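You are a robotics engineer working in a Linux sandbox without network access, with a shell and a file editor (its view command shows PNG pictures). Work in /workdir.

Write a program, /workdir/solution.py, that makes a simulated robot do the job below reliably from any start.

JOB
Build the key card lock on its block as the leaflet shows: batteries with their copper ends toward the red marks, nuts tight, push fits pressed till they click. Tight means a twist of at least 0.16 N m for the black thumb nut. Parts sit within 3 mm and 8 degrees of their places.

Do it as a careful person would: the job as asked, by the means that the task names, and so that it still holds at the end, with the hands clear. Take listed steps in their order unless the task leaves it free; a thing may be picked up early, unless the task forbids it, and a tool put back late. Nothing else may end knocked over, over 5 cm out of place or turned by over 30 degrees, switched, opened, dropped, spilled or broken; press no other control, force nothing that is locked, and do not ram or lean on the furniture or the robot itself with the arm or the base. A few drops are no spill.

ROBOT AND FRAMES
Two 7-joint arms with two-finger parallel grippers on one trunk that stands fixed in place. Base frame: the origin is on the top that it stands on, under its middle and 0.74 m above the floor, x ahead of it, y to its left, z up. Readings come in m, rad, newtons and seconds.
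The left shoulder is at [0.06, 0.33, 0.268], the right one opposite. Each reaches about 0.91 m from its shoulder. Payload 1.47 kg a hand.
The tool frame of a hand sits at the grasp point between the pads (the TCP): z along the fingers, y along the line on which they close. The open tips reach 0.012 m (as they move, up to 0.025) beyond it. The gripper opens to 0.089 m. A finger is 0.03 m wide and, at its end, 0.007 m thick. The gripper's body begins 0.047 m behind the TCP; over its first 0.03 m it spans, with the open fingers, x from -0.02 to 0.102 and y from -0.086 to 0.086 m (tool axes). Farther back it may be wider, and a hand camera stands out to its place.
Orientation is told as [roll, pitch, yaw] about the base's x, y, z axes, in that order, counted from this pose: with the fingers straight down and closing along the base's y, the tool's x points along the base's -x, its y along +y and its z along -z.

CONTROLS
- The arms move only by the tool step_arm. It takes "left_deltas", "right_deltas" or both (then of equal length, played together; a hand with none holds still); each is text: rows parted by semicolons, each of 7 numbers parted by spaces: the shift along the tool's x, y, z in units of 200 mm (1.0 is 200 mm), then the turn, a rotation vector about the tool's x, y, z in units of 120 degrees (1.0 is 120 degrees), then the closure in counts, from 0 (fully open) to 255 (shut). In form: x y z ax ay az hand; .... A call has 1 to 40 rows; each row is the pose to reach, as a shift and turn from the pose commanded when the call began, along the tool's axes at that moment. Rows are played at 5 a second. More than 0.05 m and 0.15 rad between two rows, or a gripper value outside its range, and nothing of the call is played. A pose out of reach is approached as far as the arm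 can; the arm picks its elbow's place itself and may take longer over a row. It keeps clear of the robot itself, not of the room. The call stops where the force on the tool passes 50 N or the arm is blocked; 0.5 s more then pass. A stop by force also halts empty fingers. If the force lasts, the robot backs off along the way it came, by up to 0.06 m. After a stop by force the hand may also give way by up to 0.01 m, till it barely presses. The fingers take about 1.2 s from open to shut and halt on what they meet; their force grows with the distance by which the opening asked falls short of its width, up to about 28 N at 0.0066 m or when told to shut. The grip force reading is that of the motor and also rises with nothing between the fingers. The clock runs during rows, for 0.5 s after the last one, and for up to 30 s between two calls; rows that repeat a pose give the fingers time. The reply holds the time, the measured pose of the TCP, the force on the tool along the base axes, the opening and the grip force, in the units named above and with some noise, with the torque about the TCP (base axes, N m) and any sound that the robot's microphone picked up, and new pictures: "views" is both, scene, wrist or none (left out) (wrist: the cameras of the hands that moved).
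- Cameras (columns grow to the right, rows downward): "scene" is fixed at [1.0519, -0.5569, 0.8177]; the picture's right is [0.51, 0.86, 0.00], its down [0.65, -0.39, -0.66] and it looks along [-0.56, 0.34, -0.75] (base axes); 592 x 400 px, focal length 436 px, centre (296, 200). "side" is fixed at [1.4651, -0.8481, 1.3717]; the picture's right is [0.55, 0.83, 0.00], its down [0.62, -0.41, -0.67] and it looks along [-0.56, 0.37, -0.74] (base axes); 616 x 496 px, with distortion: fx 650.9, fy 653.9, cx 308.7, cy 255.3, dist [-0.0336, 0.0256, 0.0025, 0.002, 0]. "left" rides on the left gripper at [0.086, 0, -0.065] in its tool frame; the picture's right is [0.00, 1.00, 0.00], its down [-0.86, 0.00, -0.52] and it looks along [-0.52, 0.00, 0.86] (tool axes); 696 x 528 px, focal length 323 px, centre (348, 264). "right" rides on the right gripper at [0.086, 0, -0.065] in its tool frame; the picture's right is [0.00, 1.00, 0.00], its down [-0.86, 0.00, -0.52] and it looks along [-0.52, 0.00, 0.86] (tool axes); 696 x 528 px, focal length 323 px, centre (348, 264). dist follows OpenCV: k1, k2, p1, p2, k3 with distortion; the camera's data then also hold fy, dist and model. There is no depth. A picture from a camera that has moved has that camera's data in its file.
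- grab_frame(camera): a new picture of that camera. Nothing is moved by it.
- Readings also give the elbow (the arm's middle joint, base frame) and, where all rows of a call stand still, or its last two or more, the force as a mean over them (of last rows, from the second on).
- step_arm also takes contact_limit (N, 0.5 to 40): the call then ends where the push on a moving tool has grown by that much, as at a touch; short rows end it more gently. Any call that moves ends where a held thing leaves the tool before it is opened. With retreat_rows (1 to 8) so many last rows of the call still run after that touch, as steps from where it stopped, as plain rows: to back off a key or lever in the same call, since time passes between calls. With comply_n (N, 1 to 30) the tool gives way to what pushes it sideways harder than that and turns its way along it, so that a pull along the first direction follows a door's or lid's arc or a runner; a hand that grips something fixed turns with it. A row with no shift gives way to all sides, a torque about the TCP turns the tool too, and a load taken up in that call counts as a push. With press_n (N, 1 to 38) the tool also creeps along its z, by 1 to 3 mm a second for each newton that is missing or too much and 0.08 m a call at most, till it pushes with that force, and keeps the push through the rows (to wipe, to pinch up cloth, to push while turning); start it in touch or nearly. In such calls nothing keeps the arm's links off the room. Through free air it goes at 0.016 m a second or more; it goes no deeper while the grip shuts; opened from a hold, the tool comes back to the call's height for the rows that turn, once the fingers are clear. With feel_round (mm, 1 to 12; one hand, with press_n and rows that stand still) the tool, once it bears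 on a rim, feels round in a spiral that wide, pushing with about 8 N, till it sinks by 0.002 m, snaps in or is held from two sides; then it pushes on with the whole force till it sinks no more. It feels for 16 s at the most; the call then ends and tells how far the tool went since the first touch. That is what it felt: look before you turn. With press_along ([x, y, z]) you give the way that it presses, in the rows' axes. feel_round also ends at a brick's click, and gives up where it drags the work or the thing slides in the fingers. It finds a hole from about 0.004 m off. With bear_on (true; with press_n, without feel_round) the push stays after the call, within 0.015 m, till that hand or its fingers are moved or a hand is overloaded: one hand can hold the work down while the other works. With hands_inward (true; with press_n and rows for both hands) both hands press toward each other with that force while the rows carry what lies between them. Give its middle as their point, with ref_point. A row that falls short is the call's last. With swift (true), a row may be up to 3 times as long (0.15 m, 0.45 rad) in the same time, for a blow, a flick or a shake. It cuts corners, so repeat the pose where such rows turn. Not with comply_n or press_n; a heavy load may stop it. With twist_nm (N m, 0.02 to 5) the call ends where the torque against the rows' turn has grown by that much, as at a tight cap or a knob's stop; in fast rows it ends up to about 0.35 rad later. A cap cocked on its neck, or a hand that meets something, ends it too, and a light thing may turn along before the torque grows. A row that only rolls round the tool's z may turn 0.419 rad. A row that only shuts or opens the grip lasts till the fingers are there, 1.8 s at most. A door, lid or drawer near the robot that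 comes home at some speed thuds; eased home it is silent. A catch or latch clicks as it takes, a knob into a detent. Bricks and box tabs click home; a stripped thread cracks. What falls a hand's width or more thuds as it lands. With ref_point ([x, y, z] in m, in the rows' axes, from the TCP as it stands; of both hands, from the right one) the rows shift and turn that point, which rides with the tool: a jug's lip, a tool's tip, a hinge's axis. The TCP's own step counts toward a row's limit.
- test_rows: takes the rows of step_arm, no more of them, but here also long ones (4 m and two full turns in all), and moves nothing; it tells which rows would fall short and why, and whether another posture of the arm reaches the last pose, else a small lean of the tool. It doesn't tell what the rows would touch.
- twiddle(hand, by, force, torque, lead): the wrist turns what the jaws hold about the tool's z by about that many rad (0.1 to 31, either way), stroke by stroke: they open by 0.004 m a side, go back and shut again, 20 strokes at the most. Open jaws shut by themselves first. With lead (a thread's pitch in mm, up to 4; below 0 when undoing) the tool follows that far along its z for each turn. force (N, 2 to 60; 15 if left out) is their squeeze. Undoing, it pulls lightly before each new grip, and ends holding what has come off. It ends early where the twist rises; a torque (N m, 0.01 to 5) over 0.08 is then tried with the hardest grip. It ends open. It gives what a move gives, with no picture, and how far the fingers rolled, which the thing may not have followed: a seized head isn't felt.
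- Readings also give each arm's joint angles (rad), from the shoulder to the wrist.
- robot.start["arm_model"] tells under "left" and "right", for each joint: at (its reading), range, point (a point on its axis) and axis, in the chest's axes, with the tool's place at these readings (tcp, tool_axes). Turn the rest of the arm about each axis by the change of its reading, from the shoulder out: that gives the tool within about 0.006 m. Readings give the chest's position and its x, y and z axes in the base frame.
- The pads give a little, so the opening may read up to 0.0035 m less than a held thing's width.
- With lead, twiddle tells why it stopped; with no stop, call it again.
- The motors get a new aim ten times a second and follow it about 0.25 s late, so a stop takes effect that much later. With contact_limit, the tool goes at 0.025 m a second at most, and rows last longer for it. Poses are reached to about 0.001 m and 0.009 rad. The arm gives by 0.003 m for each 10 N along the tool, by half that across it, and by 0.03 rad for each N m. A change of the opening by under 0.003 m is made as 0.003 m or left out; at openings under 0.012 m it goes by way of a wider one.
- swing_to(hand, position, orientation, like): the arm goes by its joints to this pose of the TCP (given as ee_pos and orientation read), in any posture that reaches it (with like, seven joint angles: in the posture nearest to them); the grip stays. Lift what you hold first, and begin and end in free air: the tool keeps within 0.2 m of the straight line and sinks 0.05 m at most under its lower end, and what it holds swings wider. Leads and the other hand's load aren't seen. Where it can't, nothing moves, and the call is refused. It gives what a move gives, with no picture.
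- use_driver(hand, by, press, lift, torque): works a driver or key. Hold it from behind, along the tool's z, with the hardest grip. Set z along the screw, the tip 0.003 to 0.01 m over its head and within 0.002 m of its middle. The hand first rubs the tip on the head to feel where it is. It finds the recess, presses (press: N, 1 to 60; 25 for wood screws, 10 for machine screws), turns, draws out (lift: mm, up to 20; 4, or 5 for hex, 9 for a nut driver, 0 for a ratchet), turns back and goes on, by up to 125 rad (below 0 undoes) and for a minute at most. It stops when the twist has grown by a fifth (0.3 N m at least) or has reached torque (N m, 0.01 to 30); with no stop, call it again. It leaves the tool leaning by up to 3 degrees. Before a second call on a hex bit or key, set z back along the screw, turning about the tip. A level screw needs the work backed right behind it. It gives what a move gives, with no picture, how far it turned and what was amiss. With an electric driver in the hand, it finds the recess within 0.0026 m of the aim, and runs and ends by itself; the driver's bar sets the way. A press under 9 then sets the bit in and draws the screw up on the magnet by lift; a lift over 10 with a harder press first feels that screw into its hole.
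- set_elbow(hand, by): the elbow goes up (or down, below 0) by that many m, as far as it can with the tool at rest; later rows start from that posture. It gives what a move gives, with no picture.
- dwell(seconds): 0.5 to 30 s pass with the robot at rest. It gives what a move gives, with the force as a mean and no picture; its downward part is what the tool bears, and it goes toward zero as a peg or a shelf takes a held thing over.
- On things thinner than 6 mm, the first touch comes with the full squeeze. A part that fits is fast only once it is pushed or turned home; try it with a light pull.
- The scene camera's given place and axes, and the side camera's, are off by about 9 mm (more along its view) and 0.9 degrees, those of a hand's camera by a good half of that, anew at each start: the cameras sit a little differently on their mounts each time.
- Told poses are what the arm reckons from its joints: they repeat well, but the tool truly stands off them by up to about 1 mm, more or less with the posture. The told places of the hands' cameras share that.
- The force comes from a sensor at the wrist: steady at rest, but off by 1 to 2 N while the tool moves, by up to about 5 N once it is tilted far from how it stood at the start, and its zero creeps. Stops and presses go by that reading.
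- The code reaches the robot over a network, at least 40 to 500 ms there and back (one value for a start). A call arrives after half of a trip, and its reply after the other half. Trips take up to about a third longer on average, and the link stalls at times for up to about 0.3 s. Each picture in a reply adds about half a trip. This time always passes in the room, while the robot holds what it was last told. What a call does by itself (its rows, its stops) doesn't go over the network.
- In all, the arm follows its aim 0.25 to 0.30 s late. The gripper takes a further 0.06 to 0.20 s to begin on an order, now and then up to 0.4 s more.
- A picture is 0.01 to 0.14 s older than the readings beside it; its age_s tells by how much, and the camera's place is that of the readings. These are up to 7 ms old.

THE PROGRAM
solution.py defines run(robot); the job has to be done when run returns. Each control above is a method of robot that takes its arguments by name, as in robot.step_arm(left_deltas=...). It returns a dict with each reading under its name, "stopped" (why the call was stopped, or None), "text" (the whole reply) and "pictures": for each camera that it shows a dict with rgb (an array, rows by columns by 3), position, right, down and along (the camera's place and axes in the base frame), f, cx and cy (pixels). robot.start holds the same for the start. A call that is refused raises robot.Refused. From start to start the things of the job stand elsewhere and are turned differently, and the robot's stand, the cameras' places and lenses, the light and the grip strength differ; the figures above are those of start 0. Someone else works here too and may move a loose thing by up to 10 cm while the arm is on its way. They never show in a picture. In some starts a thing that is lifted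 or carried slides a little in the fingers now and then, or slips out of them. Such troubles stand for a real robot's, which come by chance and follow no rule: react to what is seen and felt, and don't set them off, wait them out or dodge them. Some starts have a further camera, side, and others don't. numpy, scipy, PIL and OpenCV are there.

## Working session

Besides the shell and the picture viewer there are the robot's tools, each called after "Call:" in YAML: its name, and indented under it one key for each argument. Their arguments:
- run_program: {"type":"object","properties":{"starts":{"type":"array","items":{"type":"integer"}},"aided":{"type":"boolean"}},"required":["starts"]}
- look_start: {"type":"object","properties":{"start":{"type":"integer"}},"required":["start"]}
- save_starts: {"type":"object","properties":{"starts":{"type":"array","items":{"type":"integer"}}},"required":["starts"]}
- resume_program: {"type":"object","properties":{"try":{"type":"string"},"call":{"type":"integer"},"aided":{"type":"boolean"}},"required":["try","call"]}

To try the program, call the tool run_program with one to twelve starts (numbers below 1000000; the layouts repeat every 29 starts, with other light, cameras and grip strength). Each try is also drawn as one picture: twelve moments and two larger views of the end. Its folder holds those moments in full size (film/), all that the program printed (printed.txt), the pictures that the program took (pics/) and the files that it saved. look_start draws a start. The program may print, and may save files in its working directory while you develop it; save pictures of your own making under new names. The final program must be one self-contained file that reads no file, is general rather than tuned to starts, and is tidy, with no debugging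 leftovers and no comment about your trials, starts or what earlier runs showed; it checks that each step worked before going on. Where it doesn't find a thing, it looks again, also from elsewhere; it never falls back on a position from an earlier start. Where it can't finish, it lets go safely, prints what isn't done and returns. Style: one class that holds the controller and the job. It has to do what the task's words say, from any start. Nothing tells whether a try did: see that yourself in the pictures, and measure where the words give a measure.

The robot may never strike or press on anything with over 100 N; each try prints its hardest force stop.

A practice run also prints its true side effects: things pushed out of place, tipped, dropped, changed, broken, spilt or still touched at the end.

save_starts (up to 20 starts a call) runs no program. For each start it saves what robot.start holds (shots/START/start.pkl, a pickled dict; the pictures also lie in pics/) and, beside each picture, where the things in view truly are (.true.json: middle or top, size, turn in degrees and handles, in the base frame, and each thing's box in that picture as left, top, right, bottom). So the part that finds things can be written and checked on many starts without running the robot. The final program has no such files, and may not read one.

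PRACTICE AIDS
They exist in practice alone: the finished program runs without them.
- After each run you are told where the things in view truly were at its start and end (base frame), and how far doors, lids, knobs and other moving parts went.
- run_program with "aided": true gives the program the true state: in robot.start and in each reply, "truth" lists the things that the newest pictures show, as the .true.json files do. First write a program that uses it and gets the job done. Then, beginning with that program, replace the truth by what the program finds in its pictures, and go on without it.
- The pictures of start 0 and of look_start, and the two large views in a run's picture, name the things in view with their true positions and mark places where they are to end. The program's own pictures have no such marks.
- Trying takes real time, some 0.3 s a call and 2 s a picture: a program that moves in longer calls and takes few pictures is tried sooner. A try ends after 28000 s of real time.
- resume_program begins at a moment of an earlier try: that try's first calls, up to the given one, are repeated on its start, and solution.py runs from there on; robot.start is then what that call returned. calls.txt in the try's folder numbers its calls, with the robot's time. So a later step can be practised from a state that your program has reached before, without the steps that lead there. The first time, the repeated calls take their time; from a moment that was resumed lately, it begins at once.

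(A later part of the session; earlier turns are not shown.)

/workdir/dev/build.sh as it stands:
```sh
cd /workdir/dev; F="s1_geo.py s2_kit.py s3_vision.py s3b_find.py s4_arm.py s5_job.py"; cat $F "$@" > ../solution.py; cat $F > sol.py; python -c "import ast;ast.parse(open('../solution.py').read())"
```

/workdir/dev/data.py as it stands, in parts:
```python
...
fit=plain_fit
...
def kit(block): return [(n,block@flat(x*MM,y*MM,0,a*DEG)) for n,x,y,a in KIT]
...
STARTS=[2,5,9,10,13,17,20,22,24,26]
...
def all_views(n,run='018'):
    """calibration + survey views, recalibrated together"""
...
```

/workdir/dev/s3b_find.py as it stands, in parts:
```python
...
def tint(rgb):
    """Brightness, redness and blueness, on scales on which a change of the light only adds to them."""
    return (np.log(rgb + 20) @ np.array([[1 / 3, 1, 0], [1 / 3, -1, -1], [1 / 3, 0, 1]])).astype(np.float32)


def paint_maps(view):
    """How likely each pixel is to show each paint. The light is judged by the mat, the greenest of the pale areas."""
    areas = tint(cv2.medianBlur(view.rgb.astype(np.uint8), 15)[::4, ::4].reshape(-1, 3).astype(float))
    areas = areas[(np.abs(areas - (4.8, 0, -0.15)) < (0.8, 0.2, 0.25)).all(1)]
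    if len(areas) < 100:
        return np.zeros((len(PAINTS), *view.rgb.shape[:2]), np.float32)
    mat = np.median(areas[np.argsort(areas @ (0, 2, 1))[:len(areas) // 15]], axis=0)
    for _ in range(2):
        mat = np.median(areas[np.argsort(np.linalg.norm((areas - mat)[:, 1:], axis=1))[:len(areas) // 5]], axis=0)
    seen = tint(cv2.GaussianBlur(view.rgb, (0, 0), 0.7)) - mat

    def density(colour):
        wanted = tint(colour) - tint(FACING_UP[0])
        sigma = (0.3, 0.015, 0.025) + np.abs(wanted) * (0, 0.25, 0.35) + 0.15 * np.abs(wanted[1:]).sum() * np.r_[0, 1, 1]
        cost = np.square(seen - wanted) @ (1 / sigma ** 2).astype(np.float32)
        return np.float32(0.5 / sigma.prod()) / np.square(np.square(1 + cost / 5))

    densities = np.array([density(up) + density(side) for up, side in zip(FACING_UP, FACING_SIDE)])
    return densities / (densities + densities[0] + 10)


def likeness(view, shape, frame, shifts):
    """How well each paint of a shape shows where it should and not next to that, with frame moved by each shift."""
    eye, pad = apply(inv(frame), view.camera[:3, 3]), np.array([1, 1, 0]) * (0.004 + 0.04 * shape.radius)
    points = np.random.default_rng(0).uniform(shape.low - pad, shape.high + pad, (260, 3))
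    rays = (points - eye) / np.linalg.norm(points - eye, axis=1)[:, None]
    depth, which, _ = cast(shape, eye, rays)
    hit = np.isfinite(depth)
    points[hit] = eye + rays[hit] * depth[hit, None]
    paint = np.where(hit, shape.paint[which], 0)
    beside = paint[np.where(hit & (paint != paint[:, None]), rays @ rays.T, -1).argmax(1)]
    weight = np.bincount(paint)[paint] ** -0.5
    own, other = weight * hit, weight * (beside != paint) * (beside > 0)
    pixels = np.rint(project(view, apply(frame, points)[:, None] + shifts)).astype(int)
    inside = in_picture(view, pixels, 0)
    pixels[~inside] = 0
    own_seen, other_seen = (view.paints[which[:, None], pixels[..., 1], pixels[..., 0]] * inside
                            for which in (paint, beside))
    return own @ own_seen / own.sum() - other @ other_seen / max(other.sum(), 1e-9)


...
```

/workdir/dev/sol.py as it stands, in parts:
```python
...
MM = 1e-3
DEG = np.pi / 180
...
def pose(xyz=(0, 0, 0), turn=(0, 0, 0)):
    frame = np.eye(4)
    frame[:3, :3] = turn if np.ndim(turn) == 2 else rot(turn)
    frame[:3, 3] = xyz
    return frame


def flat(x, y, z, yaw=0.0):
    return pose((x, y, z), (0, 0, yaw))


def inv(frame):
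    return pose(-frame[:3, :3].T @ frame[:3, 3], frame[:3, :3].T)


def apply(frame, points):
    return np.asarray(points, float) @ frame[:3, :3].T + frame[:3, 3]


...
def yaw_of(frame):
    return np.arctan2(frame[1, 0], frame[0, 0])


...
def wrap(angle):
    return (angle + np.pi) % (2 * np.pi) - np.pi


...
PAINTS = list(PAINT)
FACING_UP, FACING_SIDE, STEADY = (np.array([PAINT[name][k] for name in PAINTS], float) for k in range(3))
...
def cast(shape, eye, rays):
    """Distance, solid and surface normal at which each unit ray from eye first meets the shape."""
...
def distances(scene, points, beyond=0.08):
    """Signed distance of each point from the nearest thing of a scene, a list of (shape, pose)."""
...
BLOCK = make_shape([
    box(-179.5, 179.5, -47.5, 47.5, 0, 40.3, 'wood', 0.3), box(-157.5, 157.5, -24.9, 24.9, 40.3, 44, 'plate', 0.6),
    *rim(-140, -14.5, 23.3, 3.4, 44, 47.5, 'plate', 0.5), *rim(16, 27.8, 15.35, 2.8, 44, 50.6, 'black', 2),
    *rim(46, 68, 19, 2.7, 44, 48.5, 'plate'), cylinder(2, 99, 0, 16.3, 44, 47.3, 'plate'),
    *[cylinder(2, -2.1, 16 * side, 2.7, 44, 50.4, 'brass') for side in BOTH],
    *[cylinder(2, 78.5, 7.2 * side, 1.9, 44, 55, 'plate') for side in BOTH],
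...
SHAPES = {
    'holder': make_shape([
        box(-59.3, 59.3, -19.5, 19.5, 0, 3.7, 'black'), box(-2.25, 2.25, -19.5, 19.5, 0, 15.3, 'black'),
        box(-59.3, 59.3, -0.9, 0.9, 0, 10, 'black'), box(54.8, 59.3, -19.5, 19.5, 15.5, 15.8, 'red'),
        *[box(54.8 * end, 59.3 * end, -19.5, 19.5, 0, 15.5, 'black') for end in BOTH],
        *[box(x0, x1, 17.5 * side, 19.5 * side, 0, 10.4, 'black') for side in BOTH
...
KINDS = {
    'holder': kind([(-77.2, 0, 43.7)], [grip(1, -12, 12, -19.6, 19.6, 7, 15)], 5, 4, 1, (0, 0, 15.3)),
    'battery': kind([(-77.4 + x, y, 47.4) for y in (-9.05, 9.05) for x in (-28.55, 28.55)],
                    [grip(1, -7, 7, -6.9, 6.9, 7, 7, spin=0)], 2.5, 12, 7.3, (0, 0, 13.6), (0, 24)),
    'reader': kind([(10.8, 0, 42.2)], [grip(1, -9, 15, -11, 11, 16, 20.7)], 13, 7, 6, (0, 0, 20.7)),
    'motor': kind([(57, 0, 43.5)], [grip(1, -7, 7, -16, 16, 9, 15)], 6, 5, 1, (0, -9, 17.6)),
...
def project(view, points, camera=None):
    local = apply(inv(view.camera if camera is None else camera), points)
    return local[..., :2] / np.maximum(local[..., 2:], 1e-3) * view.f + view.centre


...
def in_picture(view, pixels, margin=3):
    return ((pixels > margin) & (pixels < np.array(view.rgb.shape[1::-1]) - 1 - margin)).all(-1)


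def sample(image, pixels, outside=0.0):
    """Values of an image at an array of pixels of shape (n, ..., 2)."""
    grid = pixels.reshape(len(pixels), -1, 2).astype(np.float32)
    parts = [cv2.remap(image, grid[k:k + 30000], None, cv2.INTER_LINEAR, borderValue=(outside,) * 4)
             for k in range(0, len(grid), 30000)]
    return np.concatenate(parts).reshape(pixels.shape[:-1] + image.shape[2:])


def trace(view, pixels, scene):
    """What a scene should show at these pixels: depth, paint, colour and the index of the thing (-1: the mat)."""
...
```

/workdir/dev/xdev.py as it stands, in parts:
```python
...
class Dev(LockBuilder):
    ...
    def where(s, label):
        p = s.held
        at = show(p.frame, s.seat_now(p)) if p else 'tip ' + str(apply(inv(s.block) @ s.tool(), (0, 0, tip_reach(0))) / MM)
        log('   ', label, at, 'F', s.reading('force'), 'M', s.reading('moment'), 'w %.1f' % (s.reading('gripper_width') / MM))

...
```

```bash
cd /workdir && cat /tmp/t3.py; echo ------; cat /tmp/t5.py; echo ------; cat /tmp/t6.py; cat dev/sheet.py; ls runs; ls runs/018_start2; cat dev/t_plan.py
```

```text
exec(open('/workdir/dev/data.py').read())
for n in list(range(29))[int(sys.argv[1])::2]:
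    if n==15: continue
    st=pickle.load(open(f'/workdir/shots/{n}/start.pkl','rb'))
    b=[t for f in glob.glob(f'/workdir/shots/{n}/pics/000_*.true.json') for t in json.load(open(f))['things'] if t['name']=='lock test block'][0]
    B=true_frame(b,BLOCK); out=f'{n:2d}'
    for cam in ('scene','side'):
        t=time.time(); v=make_view(st['pictures'][cam]); v.paints=paint_maps(v)
        g=np.stack(np.meshgrid(np.arange(0,1,.012),np.arange(-.9,.9,.012),[MAT_TOP]),-1).reshape(-1,3)
        px=project(v,g+(0,0,.044)); W=v.paints[PAINTS.index('wood')]
        g=g[sample(cv2.blur(W,(41,41))-W,px)>.1]
        r=search(v,BLOCK,[flat(0,0,0,a) for a in np.arange(0,180,5)*DEG],g,2)
        sh=[]
        for fl in (0,np.pi):
            f=r[0][2]@flat(0,0,0,fl); f=seek(v,BLOCK,f,[],0.012,4*DEG); x=fit([v],BLOCK,f); sh.append((gap(x.frame,B)[1],x.share,gap(x.frame,B)[0]))
        sh.sort()
        out+=f' | {cam} {len(g)} {time.time()-t:.1f}s '+' '.join('%.2f'%x[0] for x in r)+' off %3.0f mm %.0f deg'%(sh[0][2]/MM,sh[0][0]/DEG)+' share %.2f %.2f'%(sh[0][1],sh[1][1])
    print(out)
------
exec(open('/workdir/dev/data.py').read())
res=[]
for n in STARTS[int(sys.argv[1])::2]:
    views,B=survey(n); K=kit(B)
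    for vi,v in enumerate(views):
        t=time.time(); v.paints=paint_maps(v); t1=time.time()-t
        known=[(BLOCK,B)]+[(SHAPES['cover'],f) for a,f in K if a=='cover']
        tm={}
        for name,shape in SHAPES.items():
            t=time.time()
            others=known[:1] if name=='cover' else known
            step=0.003 if shape.radius<0.07 else 0.008
            g=apply(B,np.stack(np.meshgrid(np.arange(-.43,.43,step),np.arange(-.26,.12,step),[0]),-1).reshape(-1,3))
            top=g+(0,0,shape.high[2]*.7); px=project(v,top)
            ok=in_picture(v,px,8); g,px,top=g[ok],px[ok],top[ok]
            ok=sample(v.paints[list(set(shape.paint))].max(0),px)>.4; g,px,top=g[ok],px[ok],top[ok]
            ok=trace(v,px,others+v.hides)[3]<0; g=g[ok]
            sym=len(KINDS[name].alike) if name!='battery' else 1
            turns=[flat(0,0,0,a) for a in np.linspace(0,2*np.pi/sym,int(np.ceil(2*np.pi/sym*shape.radius/(2*step))),endpoint=False)]
            for sc,spot,f in search(v,shape,turns,g,6 if name in('battery','nut','turn','spindle') else 3):
                f2=seek(v,shape,f,others,step*1.2,8*DEG if shape.radius<.07 else 3*DEG); x=fit([v],shape,f2,others,about=pose(apply(f2,shape.centre)),windows=(2.5,1.5,1))
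                lk=likeness(v,shape,x.frame,np.zeros((1,3)))[0]
                c=apply(x.frame,shape.centre); a,tf=min(K,key=lambda k:np.linalg.norm((apply(k[1],SHAPES[k[0]].centre)-c)[:2]))
                d=np.linalg.norm((apply(tf,SHAPES[a].centre)-c)[:2]); ang=abs(wrap((yaw_of(tf)-yaw_of(x.frame))*sym)/sym)
                res.append((n,vi,name,a if d<.02 else '-',d/MM,ang/DEG,sc,lk,x.share,slant(c-v.camera[:3,3])/DEG,*(apply(inv(B),c)[:2]/MM)))
            tm[name]=(len(g),round(time.time()-t,1))
        if n<6 and vi==1: print(t1,tm)
pickle.dump(res,open(f'/tmp/res{sys.argv[1]}.pkl','wb'))
------
import pickle,numpy as np
R=pickle.load(open('/tmp/res0.pkl','rb'))+pickle.load(open('/tmp/res1.pkl','rb'))
for name in dict.fromkeys(r[2] for r in R):
    T=[r for r in R if r[2]==name and r[3]==name and r[4]<4 and (r[5]<12 or name=='nut')]; F=[r for r in R if r[2]==name and r not in T]
    print(name,'true',len(T),'lk',np.percentile([r[7] for r in T],[0,20,50,100]).round(2),'share',np.percentile([r[8] for r in T],[0,20,50,100]).round(2),'sum',np.percentile([r[7]+r[8] for r in T],[0,20,50,100]).round(2))
    for r in sorted(F,key=lambda r:-r[7]-r[8])[:5]: print('     false',r[0],r[1],r[3],'d %.0f a %.0f sc %.2f lk %.2f sh %.2f slant %.0f at %.0f %.0f'%r[4:])
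import cv2,numpy as np,sys,os
run=sys.argv[1]; names=sys.argv[2:]
cols=2 if len(names)<=4 else 3
z=0.8 if cols==2 else 0.55
ims=[]
for n in names:
    f=f'/workdir/runs/{run}/{n}.jpg'
    im=cv2.imread(f) if os.path.exists(f) else np.zeros((600,900,3),np.uint8)
    im=cv2.resize(im,None,fx=z,fy=z,interpolation=cv2.INTER_AREA); cv2.putText(im,n,(4,16),0,0.55,(0,255,0),1); ims.append(im)
while len(ims)%cols: ims.append(ims[0]*0)
cv2.imwrite('/tmp/m.png',np.vstack([np.hstack(ims[i:i+cols]) for i in range(0,len(ims),cols)]))
003_start6
004_start0
005_start0
006_start0
007_start0
008_start0
009_start0
010_start0
011_start0
012_start0
013_start0
014_start0
015_start0
016_start0
017_start0
018_start10
018_start13
018_start17
018_start2
018_start20
018_start22
018_start24
018_start26
018_start5
018_start9
calls.txt
dev.txt
film
film.png
fits.pkl
k_block.pkl
k_block.png
k_s0.pkl
k_s0.png
k_s1.pkl
k_s1.png
k_s2.pkl
k_s2.png
log.txt
pics
printed.txt
solution.py
v008.png
v010.png
v012.png
v014.png
import sys,os,json,glob,pickle,time
sys.path.insert(0,'/workdir/dev'); os.chdir('/tmp')
exec(open('/workdir/dev/sol.py').read()+open('/workdir/dev/xdev.py').read())
LOG=sys.stdout
def offline(n):
    st=pickle.load(open(f'/workdir/shots/{n}/start.pkl','rb'))
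    T=json.load(open(f'/workdir/shots/0/pics/000_scene.true.json'))['things']
    B0=true_frame(T[0],BLOCK)
    b=[t for f in glob.glob(f'/workdir/shots/{n}/pics/000_*.true.json') for t in json.load(open(f))['things'] if t['name']=='lock test block'][0]
    st['truth']=T
    d=Dev(SimpleNamespace(start=st,Refused=Exception)); d.from_truth()
    M=true_frame(b,BLOCK)@inv(B0); d.block=M@d.block
    for p in d.parts: p.frame=M@p.frame
    d.rests=[(a,M@f) for a,f in d.rests]
    d.hand=min(HANDS, key=lambda h: np.linalg.norm(d.block[:3, 3] - d.arms[h].points[0])); d.arm.correction=np.eye(4)
    return d
if __name__=='__main__':
  for n in map(int,sys.argv[1:]):
    d=offline(n); print('== start',n)
    for name,kind in KINDS.items():
        for seat in kind.seats:
            loose=[p for p in d.parts if p.name==name and p.seat is None]
            part=min(loose,key=lambda part: gap(part.frame,d.block@seat)[0]); c=part.shape.centre
            places=[d.block@seat@pose(c,t)@pose(-c) for t in kind.alike]
            p=d.plan(part,places,(d.block@seat)[2,3]+kind.floor,upright=name=='nut')
            if p: d.hand=p.hand; d.arm.correction=np.eye(4)
            part.frame=d.block@seat; part.seat=seat
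```

View /workdir/start0/pics/000_scene.png

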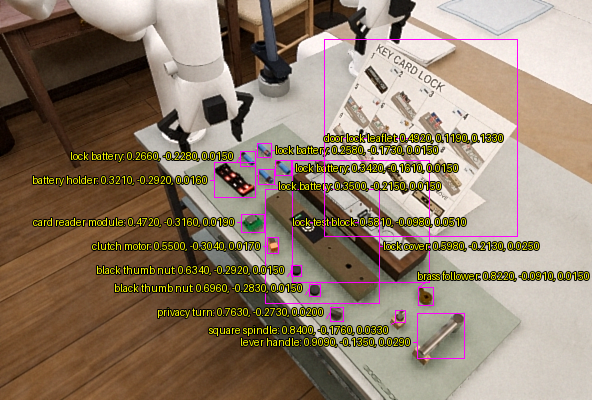

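```bash
cd /workdir && python - <<'E'
import cv2,numpy as np
ims=[cv2.imread(f'runs/018_start2/k_{k}.png') for k in ('block','s0','s1','s2')]
cv2.imwrite('/tmp/m.png',np.vstack([np.hstack(ims[:2]),np.hstack(ims[2:])]))
E
```

```text
(no output)
```

View /tmp/m.png

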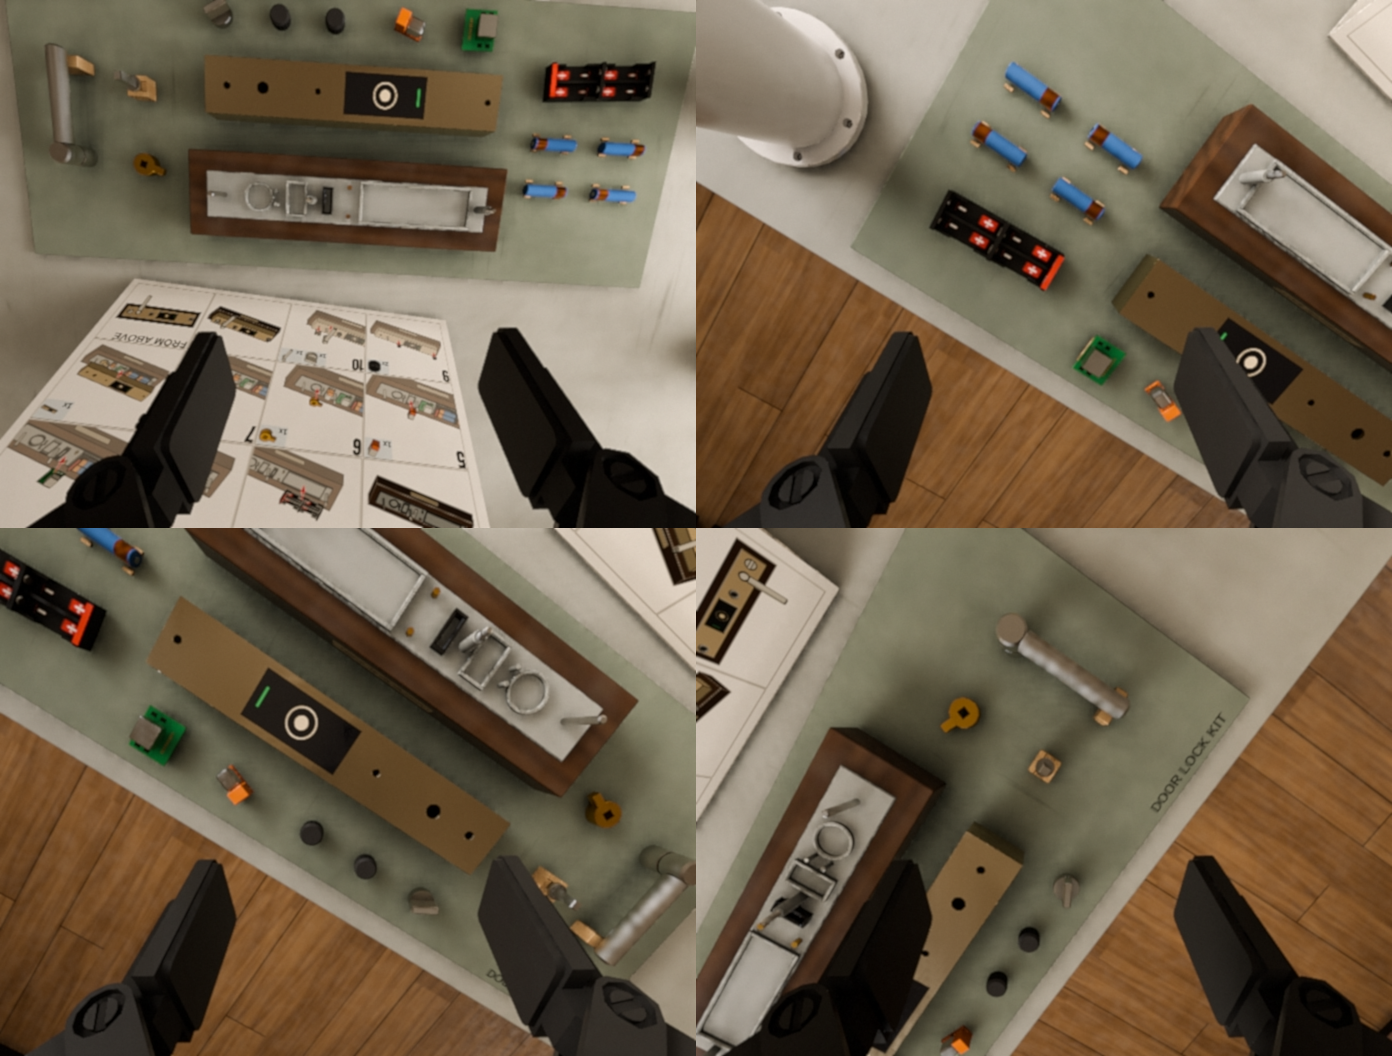

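```bash
cd /workdir/dev && python - <<'E'
s=open('s3b_find.py').read()
head=s[:s.index('def likeness')]
new='''def uncovered(view, scene):
    """1 at the pixels that show neither a thing of the scene nor the gripper, else 0."""
    height, width = view.rgb.shape[:2]
    pixels = np.stack(np.meshgrid(np.arange(1.5, width, 4), np.arange(1.5, height, 4)), -1)
    free = trace(view, pixels.reshape(-1, 2), [*scene, *view.hides])[3].reshape(pixels.shape[:2]) < 0
    return cv2.resize(cv2.erode(free.astype(np.float32), np.ones((2, 2))), (width, height))


def likeness(views, shape, frame, shifts=np.zeros((1, 3))):
    """How well each paint of a shape shows where it should and not next to that, with frame moved by each shift."""
    pad = np.array([1, 1, 0]) * (0.004 + 0.04 * shape.radius)
    cloud = np.random.default_rng(0).uniform(shape.low - pad, shape.high + pad, (260, 3))
    agreed, seen = np.zeros(len(shifts)), np.full(len(shifts), 0.3)
    for view in views:
        if not in_picture(view, project(view, apply(frame, cloud[:20])[:, None] + shifts)).any():
            continue
        eye = apply(inv(frame), view.camera[:3, 3])
        rays = (cloud - eye) / np.linalg.norm(cloud - eye, axis=1)[:, None]
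        depth, which, _ = cast(shape, eye, rays)
        hit = np.isfinite(depth)
        points = np.where(hit[:, None], eye + rays * np.where(hit, depth, 0)[:, None], cloud)
        paint = np.where(hit, shape.paint[which], 0)
        beside = paint[np.where(hit & (paint != paint[:, None]), rays @ rays.T, -1).argmax(1)]
        weight = np.bincount(paint)[paint] ** -0.5
        own, other = (part / max(part.sum(), 1e-9) for part in (weight * hit, weight * (beside != paint) * (beside > 0)))
        pixels = np.rint(project(view, apply(frame, points)[:, None] + shifts)).astype(int)
        inside = in_picture(view, pixels, 0)
        columns, rows = np.moveaxis(pixels * inside[..., None], -1, 0)
        clear = view.clear[rows, columns] * inside
        agreed += own @ (view.paints[paint[:, None], rows, columns] * clear)
        agreed -= other @ (view.paints[beside[:, None], rows, columns] * clear)
        seen += own @ clear
    return agreed / seen


def search(views, shape, turns, places, count):
    """The most likely poses of a shape, well apart, in one of these turns with its middle over one of these places."""
    found, tiles = [], np.unique(np.floor(places[:, :2] / max(0.12, shape.radius * 2)), axis=0, return_inverse=True)[1]
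    for tile in range(tiles.max() + 1 if len(places) else 0):
        spots = places[tiles.ravel() == tile]
        middle = spots.mean(0)
        frames = [pose(middle - apply(turn, shape.centre) * (1, 1, 0)) @ turn for turn in turns]
        scores = np.array([likeness(views, shape, frame, spots - middle) for frame in frames])
        found += [(score, spot, pose(spot - middle) @ frames[turn])
                  for score, spot, turn in zip(scores.max(0), spots, scores.argmax(0)) if score > 0.1]
    best = []
    for score, spot, frame in sorted(found, key=lambda entry: -entry[0]):
        if len(best) < count and all(np.linalg.norm(spot - other) > 0.5 * shape.radius for _, other, _ in best):
            best.append((score, spot, frame))
    return best


'''
open('s3b_find.py','w').write(head+new)
E
sh build.sh
cat > /tmp/t5.py <<'E'
exec(open('/workdir/dev/data.py').read())
res=[]
for n in STARTS[int(sys.argv[1])::2]:
    views,B=all_views(n); K=kit(B)
    t=time.time()
    for v in views: v.paints=paint_maps(v); v.clear=uncovered(v,[(BLOCK,B)])
    tm={'maps':round(time.time()-t,1)}
    others=[(BLOCK,B)]
    for name in ['cover']+[k for k in SHAPES if k!='cover']:
        shape=SHAPES[name]; t=time.time()
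        step=max(0.0025,0.06*shape.radius)
        g=apply(B,np.stack(np.meshgrid(np.arange(-.43,.43,step),np.arange(-.26,.12,step),[0]),-1).reshape(-1,3))
        top=g+(0,0,shape.high[2]*.7); a=b=0
        for v in views:
            px=project(v,top); c=sample(v.clear,px); a=a+c*sample(v.paints[list(set(shape.paint))].max(0),px); b=b+c
        g=g[(a>.45*(b+.2))&(distances(others,top)>0)]
        sym=len(KINDS[name].alike) if name!='battery' else 1
        turns=[flat(0,0,0,a) for a in np.linspace(0,2*np.pi/sym,int(np.ceil(2*np.pi/sym*shape.radius/(2*step))),endpoint=False)]
        cands=search(views,shape,turns,g,6 if name in('battery','nut','turn','spindle') else 3); t1=time.time()-t
        for sc,spot,f in cands:
            x=fit(views,shape,f,others,about=pose(apply(f,shape.centre)),windows=(6,4,2.5,1.5,1) if shape.radius>.05 else (4,2.5,1.5,1))
            lk=likeness(views,shape,x.frame)[0]
            c=apply(x.frame,shape.centre); a,tf=min(K,key=lambda k:np.linalg.norm((apply(k[1],SHAPES[k[0]].centre)-c)[:2]))
            d=np.linalg.norm((apply(tf,SHAPES[a].centre)-c)[:2]); ang=abs(wrap((yaw_of(tf)-yaw_of(x.frame))*sym)/sym)
            res.append((n,len(x.matched),name,a if d<.02 else '-',d/MM,ang/DEG,sc,lk,x.share,0,*(apply(inv(B),c)[:2]/MM)))
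        tm[name]=(len(g),round(t1,1),round(time.time()-t,1))
        if name=='cover':
            others=others+[(shape,f) for a,f in K if a=='cover']
            for v in views: v.clear=uncovered(v,others)
    if n<6: print(tm)
pickle.dump(res,open(f'/tmp/res{sys.argv[1]}.pkl','wb'))
E
cd /tmp; export OMP_NUM_THREADS=1; (python t5.py 0 & python t5.py 1; wait); python t6.py
```

```text
Still running in the background as job /tmp/bash_jobs.1000/84de46a10e18 (pid 4068).
```

```bash
cat /tmp/bash_jobs.1000/84de46a10e18/stdout; ps aux | grep t5 | head
```

```text
agent     4218  0.0  0.0   4320  2640 ?        S    16:02   0:00 grep t5
```

```bash
cat /tmp/bash_jobs.1000/84de46a10e18/stdout; cat /tmp/bash_jobs.1000/84de46a10e18/stderr | tail; ps aux | grep t5 | head
```

```text
{'maps': 1.3, 'cover': (1378, 14.0, 15.2), 'holder': (6534, 50.0, 51.1), 'battery': (9878, 39.9, 40.2), 'reader': (10317, 44.8, 45.0), 'motor': (9850, 29.2, 29.3), 'follower': (1163, 5.9, 6.0), 'spindle': (10536, 10.3, 10.6), 'nut': (1732, 0.5, 0.9), 'turn': (9626, 13.9, 14.2), 'lever': (4382, 26.6, 26.8)}
{'maps': 1.2, 'cover': (1173, 12.5, 13.5), 'holder': (5057, 40.3, 41.3), 'battery': (10814, 40.9, 41.3), 'reader': (10839, 46.9, 47.1), 'motor': (10832, 30.5, 30.7), 'follower': (638, 3.1, 3.3), 'spindle': (10795, 10.6, 10.8), 'nut': (1160, 0.4, 0.7), 'turn': (10423, 15.3, 15.6), 'lever': (4628, 27.3, 27.5)}
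cover true 10 lk [0.56 0.56 0.59 0.66] share [0.44 0.52 0.64 0.71] sum [1.01 1.08 1.22 1.33]
     false 10 7 - d 68 a 180 sc 0.36 lk 0.37 sh 0.25 slant 0 at 177 -117
     false 5 7 - d 90 a 110 sc 0.32 lk 0.30 sh 0.31 slant 0 at -96 -118
     false 20 6 - d 67 a 180 sc 0.33 lk 0.37 sh 0.20 slant 0 at 177 -117
     false 26 7 - d 67 a 180 sc 0.33 lk 0.36 sh 0.21 slant 0 at 177 -117
     false 17 7 - d 72 a 180 sc 0.26 lk 0.33 sh 0.19 slant 0 at 172 -117
holder true 10 lk [0.38 0.44 0.5  0.57] share [0.66 0.71 0.74 0.82] sum [1.11 1.16 1.23 1.38]
     false 13 4 - d 56 a 0 sc 0.31 lk 0.32 sh 0.45 slant 0 at -229 -151
     false 17 4 - d 56 a 0 sc 0.26 lk 0.30 sh 0.45 slant 0 at -230 -151
     false 10 4 - d 57 a 0 sc 0.34 lk 0.31 sh 0.41 slant 0 at -228 -152
     false 17 3 - d 32 a 180 sc 0.32 lk 0.31 sh 0.40 slant 0 at -317 -158
     false 24 4 - d 56 a 0 sc 0.35 lk 0.31 sh 0.39 slant 0 at -230 -152
battery true 30 lk [0.2  0.27 0.3  0.38] share [0.58 0.63 0.72 0.91] sum [0.86 0.92 1.   1.23]
     false 9 4 battery d 15 a 180 sc 0.15 lk 0.20 sh 0.68 slant 0 at -231 -28
     false 5 2 battery d 15 a 180 sc 0.23 lk 0.26 sh 0.61 slant 0 at -231 -28
     false 17 4 battery d 15 a 180 sc 0.19 lk 0.24 sh 0.58 slant 0 at -231 -28
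     false 13 2 battery d 15 a 180 sc 0.27 lk 0.26 sh 0.57 slant 0 at -231 -28
     false 5 1 battery d 15 a 178 sc 0.20 lk 0.21 sh 0.62 slant 0 at -316 -84
reader true 5 lk [0.28 0.28 0.29 0.3 ] share [0.53 0.62 0.7  0.78] sum [0.81 0.91 0.98 1.08]
     false 26 3 reader d 4 a 90 sc 0.24 lk 0.22 sh 0.28 slant 0 at -142 -197
     false 17 5 turn d 6 a 179 sc 0.27 lk 0.26 sh 0.16 slant 0 at 149 -201
     false 17 5 turn d 8 a 54 sc 0.29 lk 0.27 sh 0.15 slant 0 at 162 -201
     false 10 5 turn d 3 a 108 sc 0.27 lk 0.26 sh 0.13 slant 0 at 156 -202
     false 24 5 turn d 8 a 61 sc 0.28 lk 0.26 sh 0.09 slant 0 at 156 -192
motor true 8 lk [0.3  0.32 0.35 0.41] share [0.54 0.62 0.67 0.78] sum [0.91 0.97 1.   1.15]
     false 5 1 - d 108 a 180 sc 0.31 lk 0.23 sh 0.49 slant 0 at 407 -19
     false 20 2 nut d 6 a 34 sc 0.34 lk 0.31 sh 0.30 slant 0 at 28 -204
     false 20 4 nut d 6 a 12 sc 0.33 lk 0.27 sh 0.33 slant 0 at 90 -205
     false 13 1 - d 96 a 162 sc 0.32 lk 0.22 sh 0.34 slant 0 at 405 -38
     false 9 4 nut d 4 a 34 sc 0.35 lk 0.31 sh 0.24 slant 0 at 90 -203
follower true 7 lk [0.17 0.26 0.27 0.39] share [0.29 0.55 0.6  0.77] sum [0.46 0.82 0.87 1.03]
     false 22 3 follower d 8 a 97 sc 0.23 lk 0.25 sh 0.56 slant 0 at 244 -35
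     false 10 4 follower d 12 a 176 sc 0.31 lk 0.36 sh 0.44 slant 0 at 251 -32
     false 5 4 follower d 11 a 177 sc 0.27 lk 0.34 sh 0.42 slant 0 at 250 -32
     false 17 4 follower d 11 a 140 sc 0.34 lk 0.31 sh 0.45 slant 0 at 251 -28
     false 17 4 follower d 6 a 63 sc 0.19 lk 0.30 sh 0.43 slant 0 at 241 -34
spindle true 3 lk [0.29 0.29 0.3  0.32] share [0.6  0.6  0.62 0.77] sum [0.9  0.9  0.9  1.09]
     false 13 3 spindle d 3 a 18 sc 0.32 lk 0.28 sh 0.61 slant 0 at 247 -115
     false 24 3 spindle d 1 a 34 sc 0.36 lk 0.29 sh 0.57 slant 0 at 246 -115
     false 9 2 turn d 9 a 28 sc 0.34 lk 0.33 sh 0.52 slant 0 at 158 -192
     false 20 2 spindle d 6 a 36 sc 0.29 lk 0.23 sh 0.54 slant 0 at 240 -112
     false 17 4 motor d 10 a 42 sc 0.31 lk 0.31 sh 0.41 slant 0 at -61 -191
nut true 31 lk [0.57 0.64 0.68 0.79] share [0.31 0.76 0.78 0.88] sum [0.92 1.4  1.47 1.6 ]
     false 13 4 turn d 2 a 1 sc 0.44 lk 0.40 sh 0.36 slant 0 at 154 -201
     false 10 5 turn d 2 a 6 sc 0.45 lk 0.42 sh 0.31 slant 0 at 153 -200
     false 17 5 turn d 1 a 11 sc 0.41 lk 0.39 sh 0.34 slant 0 at 154 -199
     false 5 4 turn d 1 a 5 sc 0.43 lk 0.39 sh 0.34 slant 0 at 153 -200
     false 22 3 turn d 2 a 14 sc 0.31 lk 0.30 sh 0.39 slant 0 at 157 -200
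turn true 9 lk [0.39 0.42 0.47 0.59] share [0.59 0.7  0.79 0.84] sum [1.09 1.17 1.22 1.39]
     false 9 1 - d 56 a 4 sc 0.34 lk 0.35 sh 0.49 slant 0 at 327 -28
     false 9 2 - d 52 a 82 sc 0.35 lk 0.40 sh 0.35 slant 0 at 325 -135
     false 17 5 nut d 3 a 59 sc 0.39 lk 0.37 sh 0.37 slant 0 at 26 -202
     false 22 2 - d 56 a 15 sc 0.42 lk 0.43 sh 0.32 slant 0 at 327 -28
     false 17 5 motor d 8 a 34 sc 0.38 lk 0.35 sh 0.39 slant 0 at -68 -199
lever true 5 lk [0.43 0.47 0.49 0.5 ] share [0.46 0.48 0.61 0.72] sum [0.96 0.98 1.09 1.22]
     false 9 2 lever d 3 a 180 sc 0.48 lk 0.51 sh 0.51 slant 0 at 320 -86
     false 5 2 lever d 2 a 179 sc 0.46 lk 0.44 sh 0.56 slant 0 at 320 -85
     false 10 2 - d 129 a 89 sc 0.44 lk 0.40 sh 0.57 slant 0 at 300 -232
     false 26 2 lever d 1 a 179 sc 0.46 lk 0.48 sh 0.49 slant 0 at 320 -84
     false 22 3 lever d 1 a 180 sc 0.45 lk 0.48 sh 0.48 slant 0 at 320 -85
agent     4377  0.0  0.0   4320  2696 ?        S    16:17   0:00 grep t5
```

```bash
cd /workdir/dev && python - <<'E'
s=open('s3b_find.py').read()
a=s.index('def paint_maps'); b=s.index('def uncovered')
new='''def mat_tint(view):
    """The tint of the mat, which is the greenest of the pale areas. It tells what the light is like."""
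    areas = tint(cv2.medianBlur(view.rgb.astype(np.uint8), 15)[::4, ::4].reshape(-1, 3).astype(float))
    areas = areas[(np.abs(areas - (4.8, 0, -0.15)) < (0.8, 0.2, 0.25)).all(1)]
    if len(areas) < 100:
        return tint(FACING_UP[0])
    mat = np.median(areas[np.argsort(areas @ (0, 2, 1))[:len(areas) // 15]], axis=0)
    for _ in range(2):
        mat = np.median(areas[np.argsort(np.linalg.norm((areas - mat)[:, 1:], axis=1))[:len(areas) // 5]], axis=0)
    return mat


def paint_maps(view):
    """How likely each pixel is to show each paint and not the ground, which is pale and changes only smoothly."""
    seen = tint(cv2.GaussianBlur(view.rgb, (0, 0), 0.7)) - mat_tint(view)
    soft = cv2.GaussianBlur(seen, (0, 0), 1.2)
    rough = cv2.morphologyEx(soft, cv2.MORPH_GRADIENT, np.ones((5, 5))) @ np.float32([1, 2, 2])
    bare = (np.abs(soft - (-0.2, 0.04, 0)) < (0.75, 0.12, 0.2)).all(2) & (rough < 0.18)
    bare = cv2.morphologyEx(bare.astype(np.float32), cv2.MORPH_OPEN, np.ones((13, 13)))[..., None]
    sums = np.dstack([soft * bare, bare])
    sums = cv2.GaussianBlur(sums, (0, 0), 3) + 0.01 * cv2.GaussianBlur(sums, (0, 0), 15)
    ground = sums[..., :3] / (sums[..., 3:] + 1e-5)

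    def density(wanted, sigma):
        cost = np.square(seen - wanted) @ (1 / sigma ** 2).astype(np.float32)
        return np.float32(1 / sigma.prod()) / np.square(np.square(1 + cost / 5))

    def painted(colour):
        wanted = tint(colour) - tint(FACING_UP[0])
        hue = np.abs(wanted) * (0, 0.25, 0.35) + 0.15 * np.abs(wanted[1:]).sum() * np.array([0, 1, 1])
        return density(wanted, (0.3, 0.015, 0.025) + hue) / 2

    densities = np.array([painted(up) + painted(side) for up, side in zip(FACING_UP, FACING_SIDE)])
    densities[0] = density(ground, np.array([0.08, 0.02, 0.03]))
    return densities / (densities + densities[0] + 10)


'''
open('s3b_find.py','w').write(s[:a]+new+s[b:])
E
sh build.sh
cat > /tmp/t7.py <<'E'
exec(open('/workdir/dev/data.py').read())
rows=[]
for n,k in ((2,6),(9,6),(17,5)):
    views,B=all_views(n); v=views[k]; t=time.time(); P=paint_maps(v); print(time.time()-t)
    g=lambda *names: np.dstack([P[PAINTS.index(a)] for a in names])*255
    rows.append(np.hstack([v.rgb,g('brass','steel','grey'),g('pine','green','black')]))
im=np.vstack(rows); cv2.imwrite('/tmp/m.png',cv2.resize(im[:,:,::-1],None,fx=.7,fy=.7,interpolation=cv2.INTER_AREA))
E
python /tmp/t7.py
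```

```text
0.23299121856689453
0.19387078285217285
0.17998814582824707[ WARN:0@0.931] global loadsave.cpp:1063 imwrite_ Unsupported depth image for selected encoder is fallbacked to CV_8U.
```

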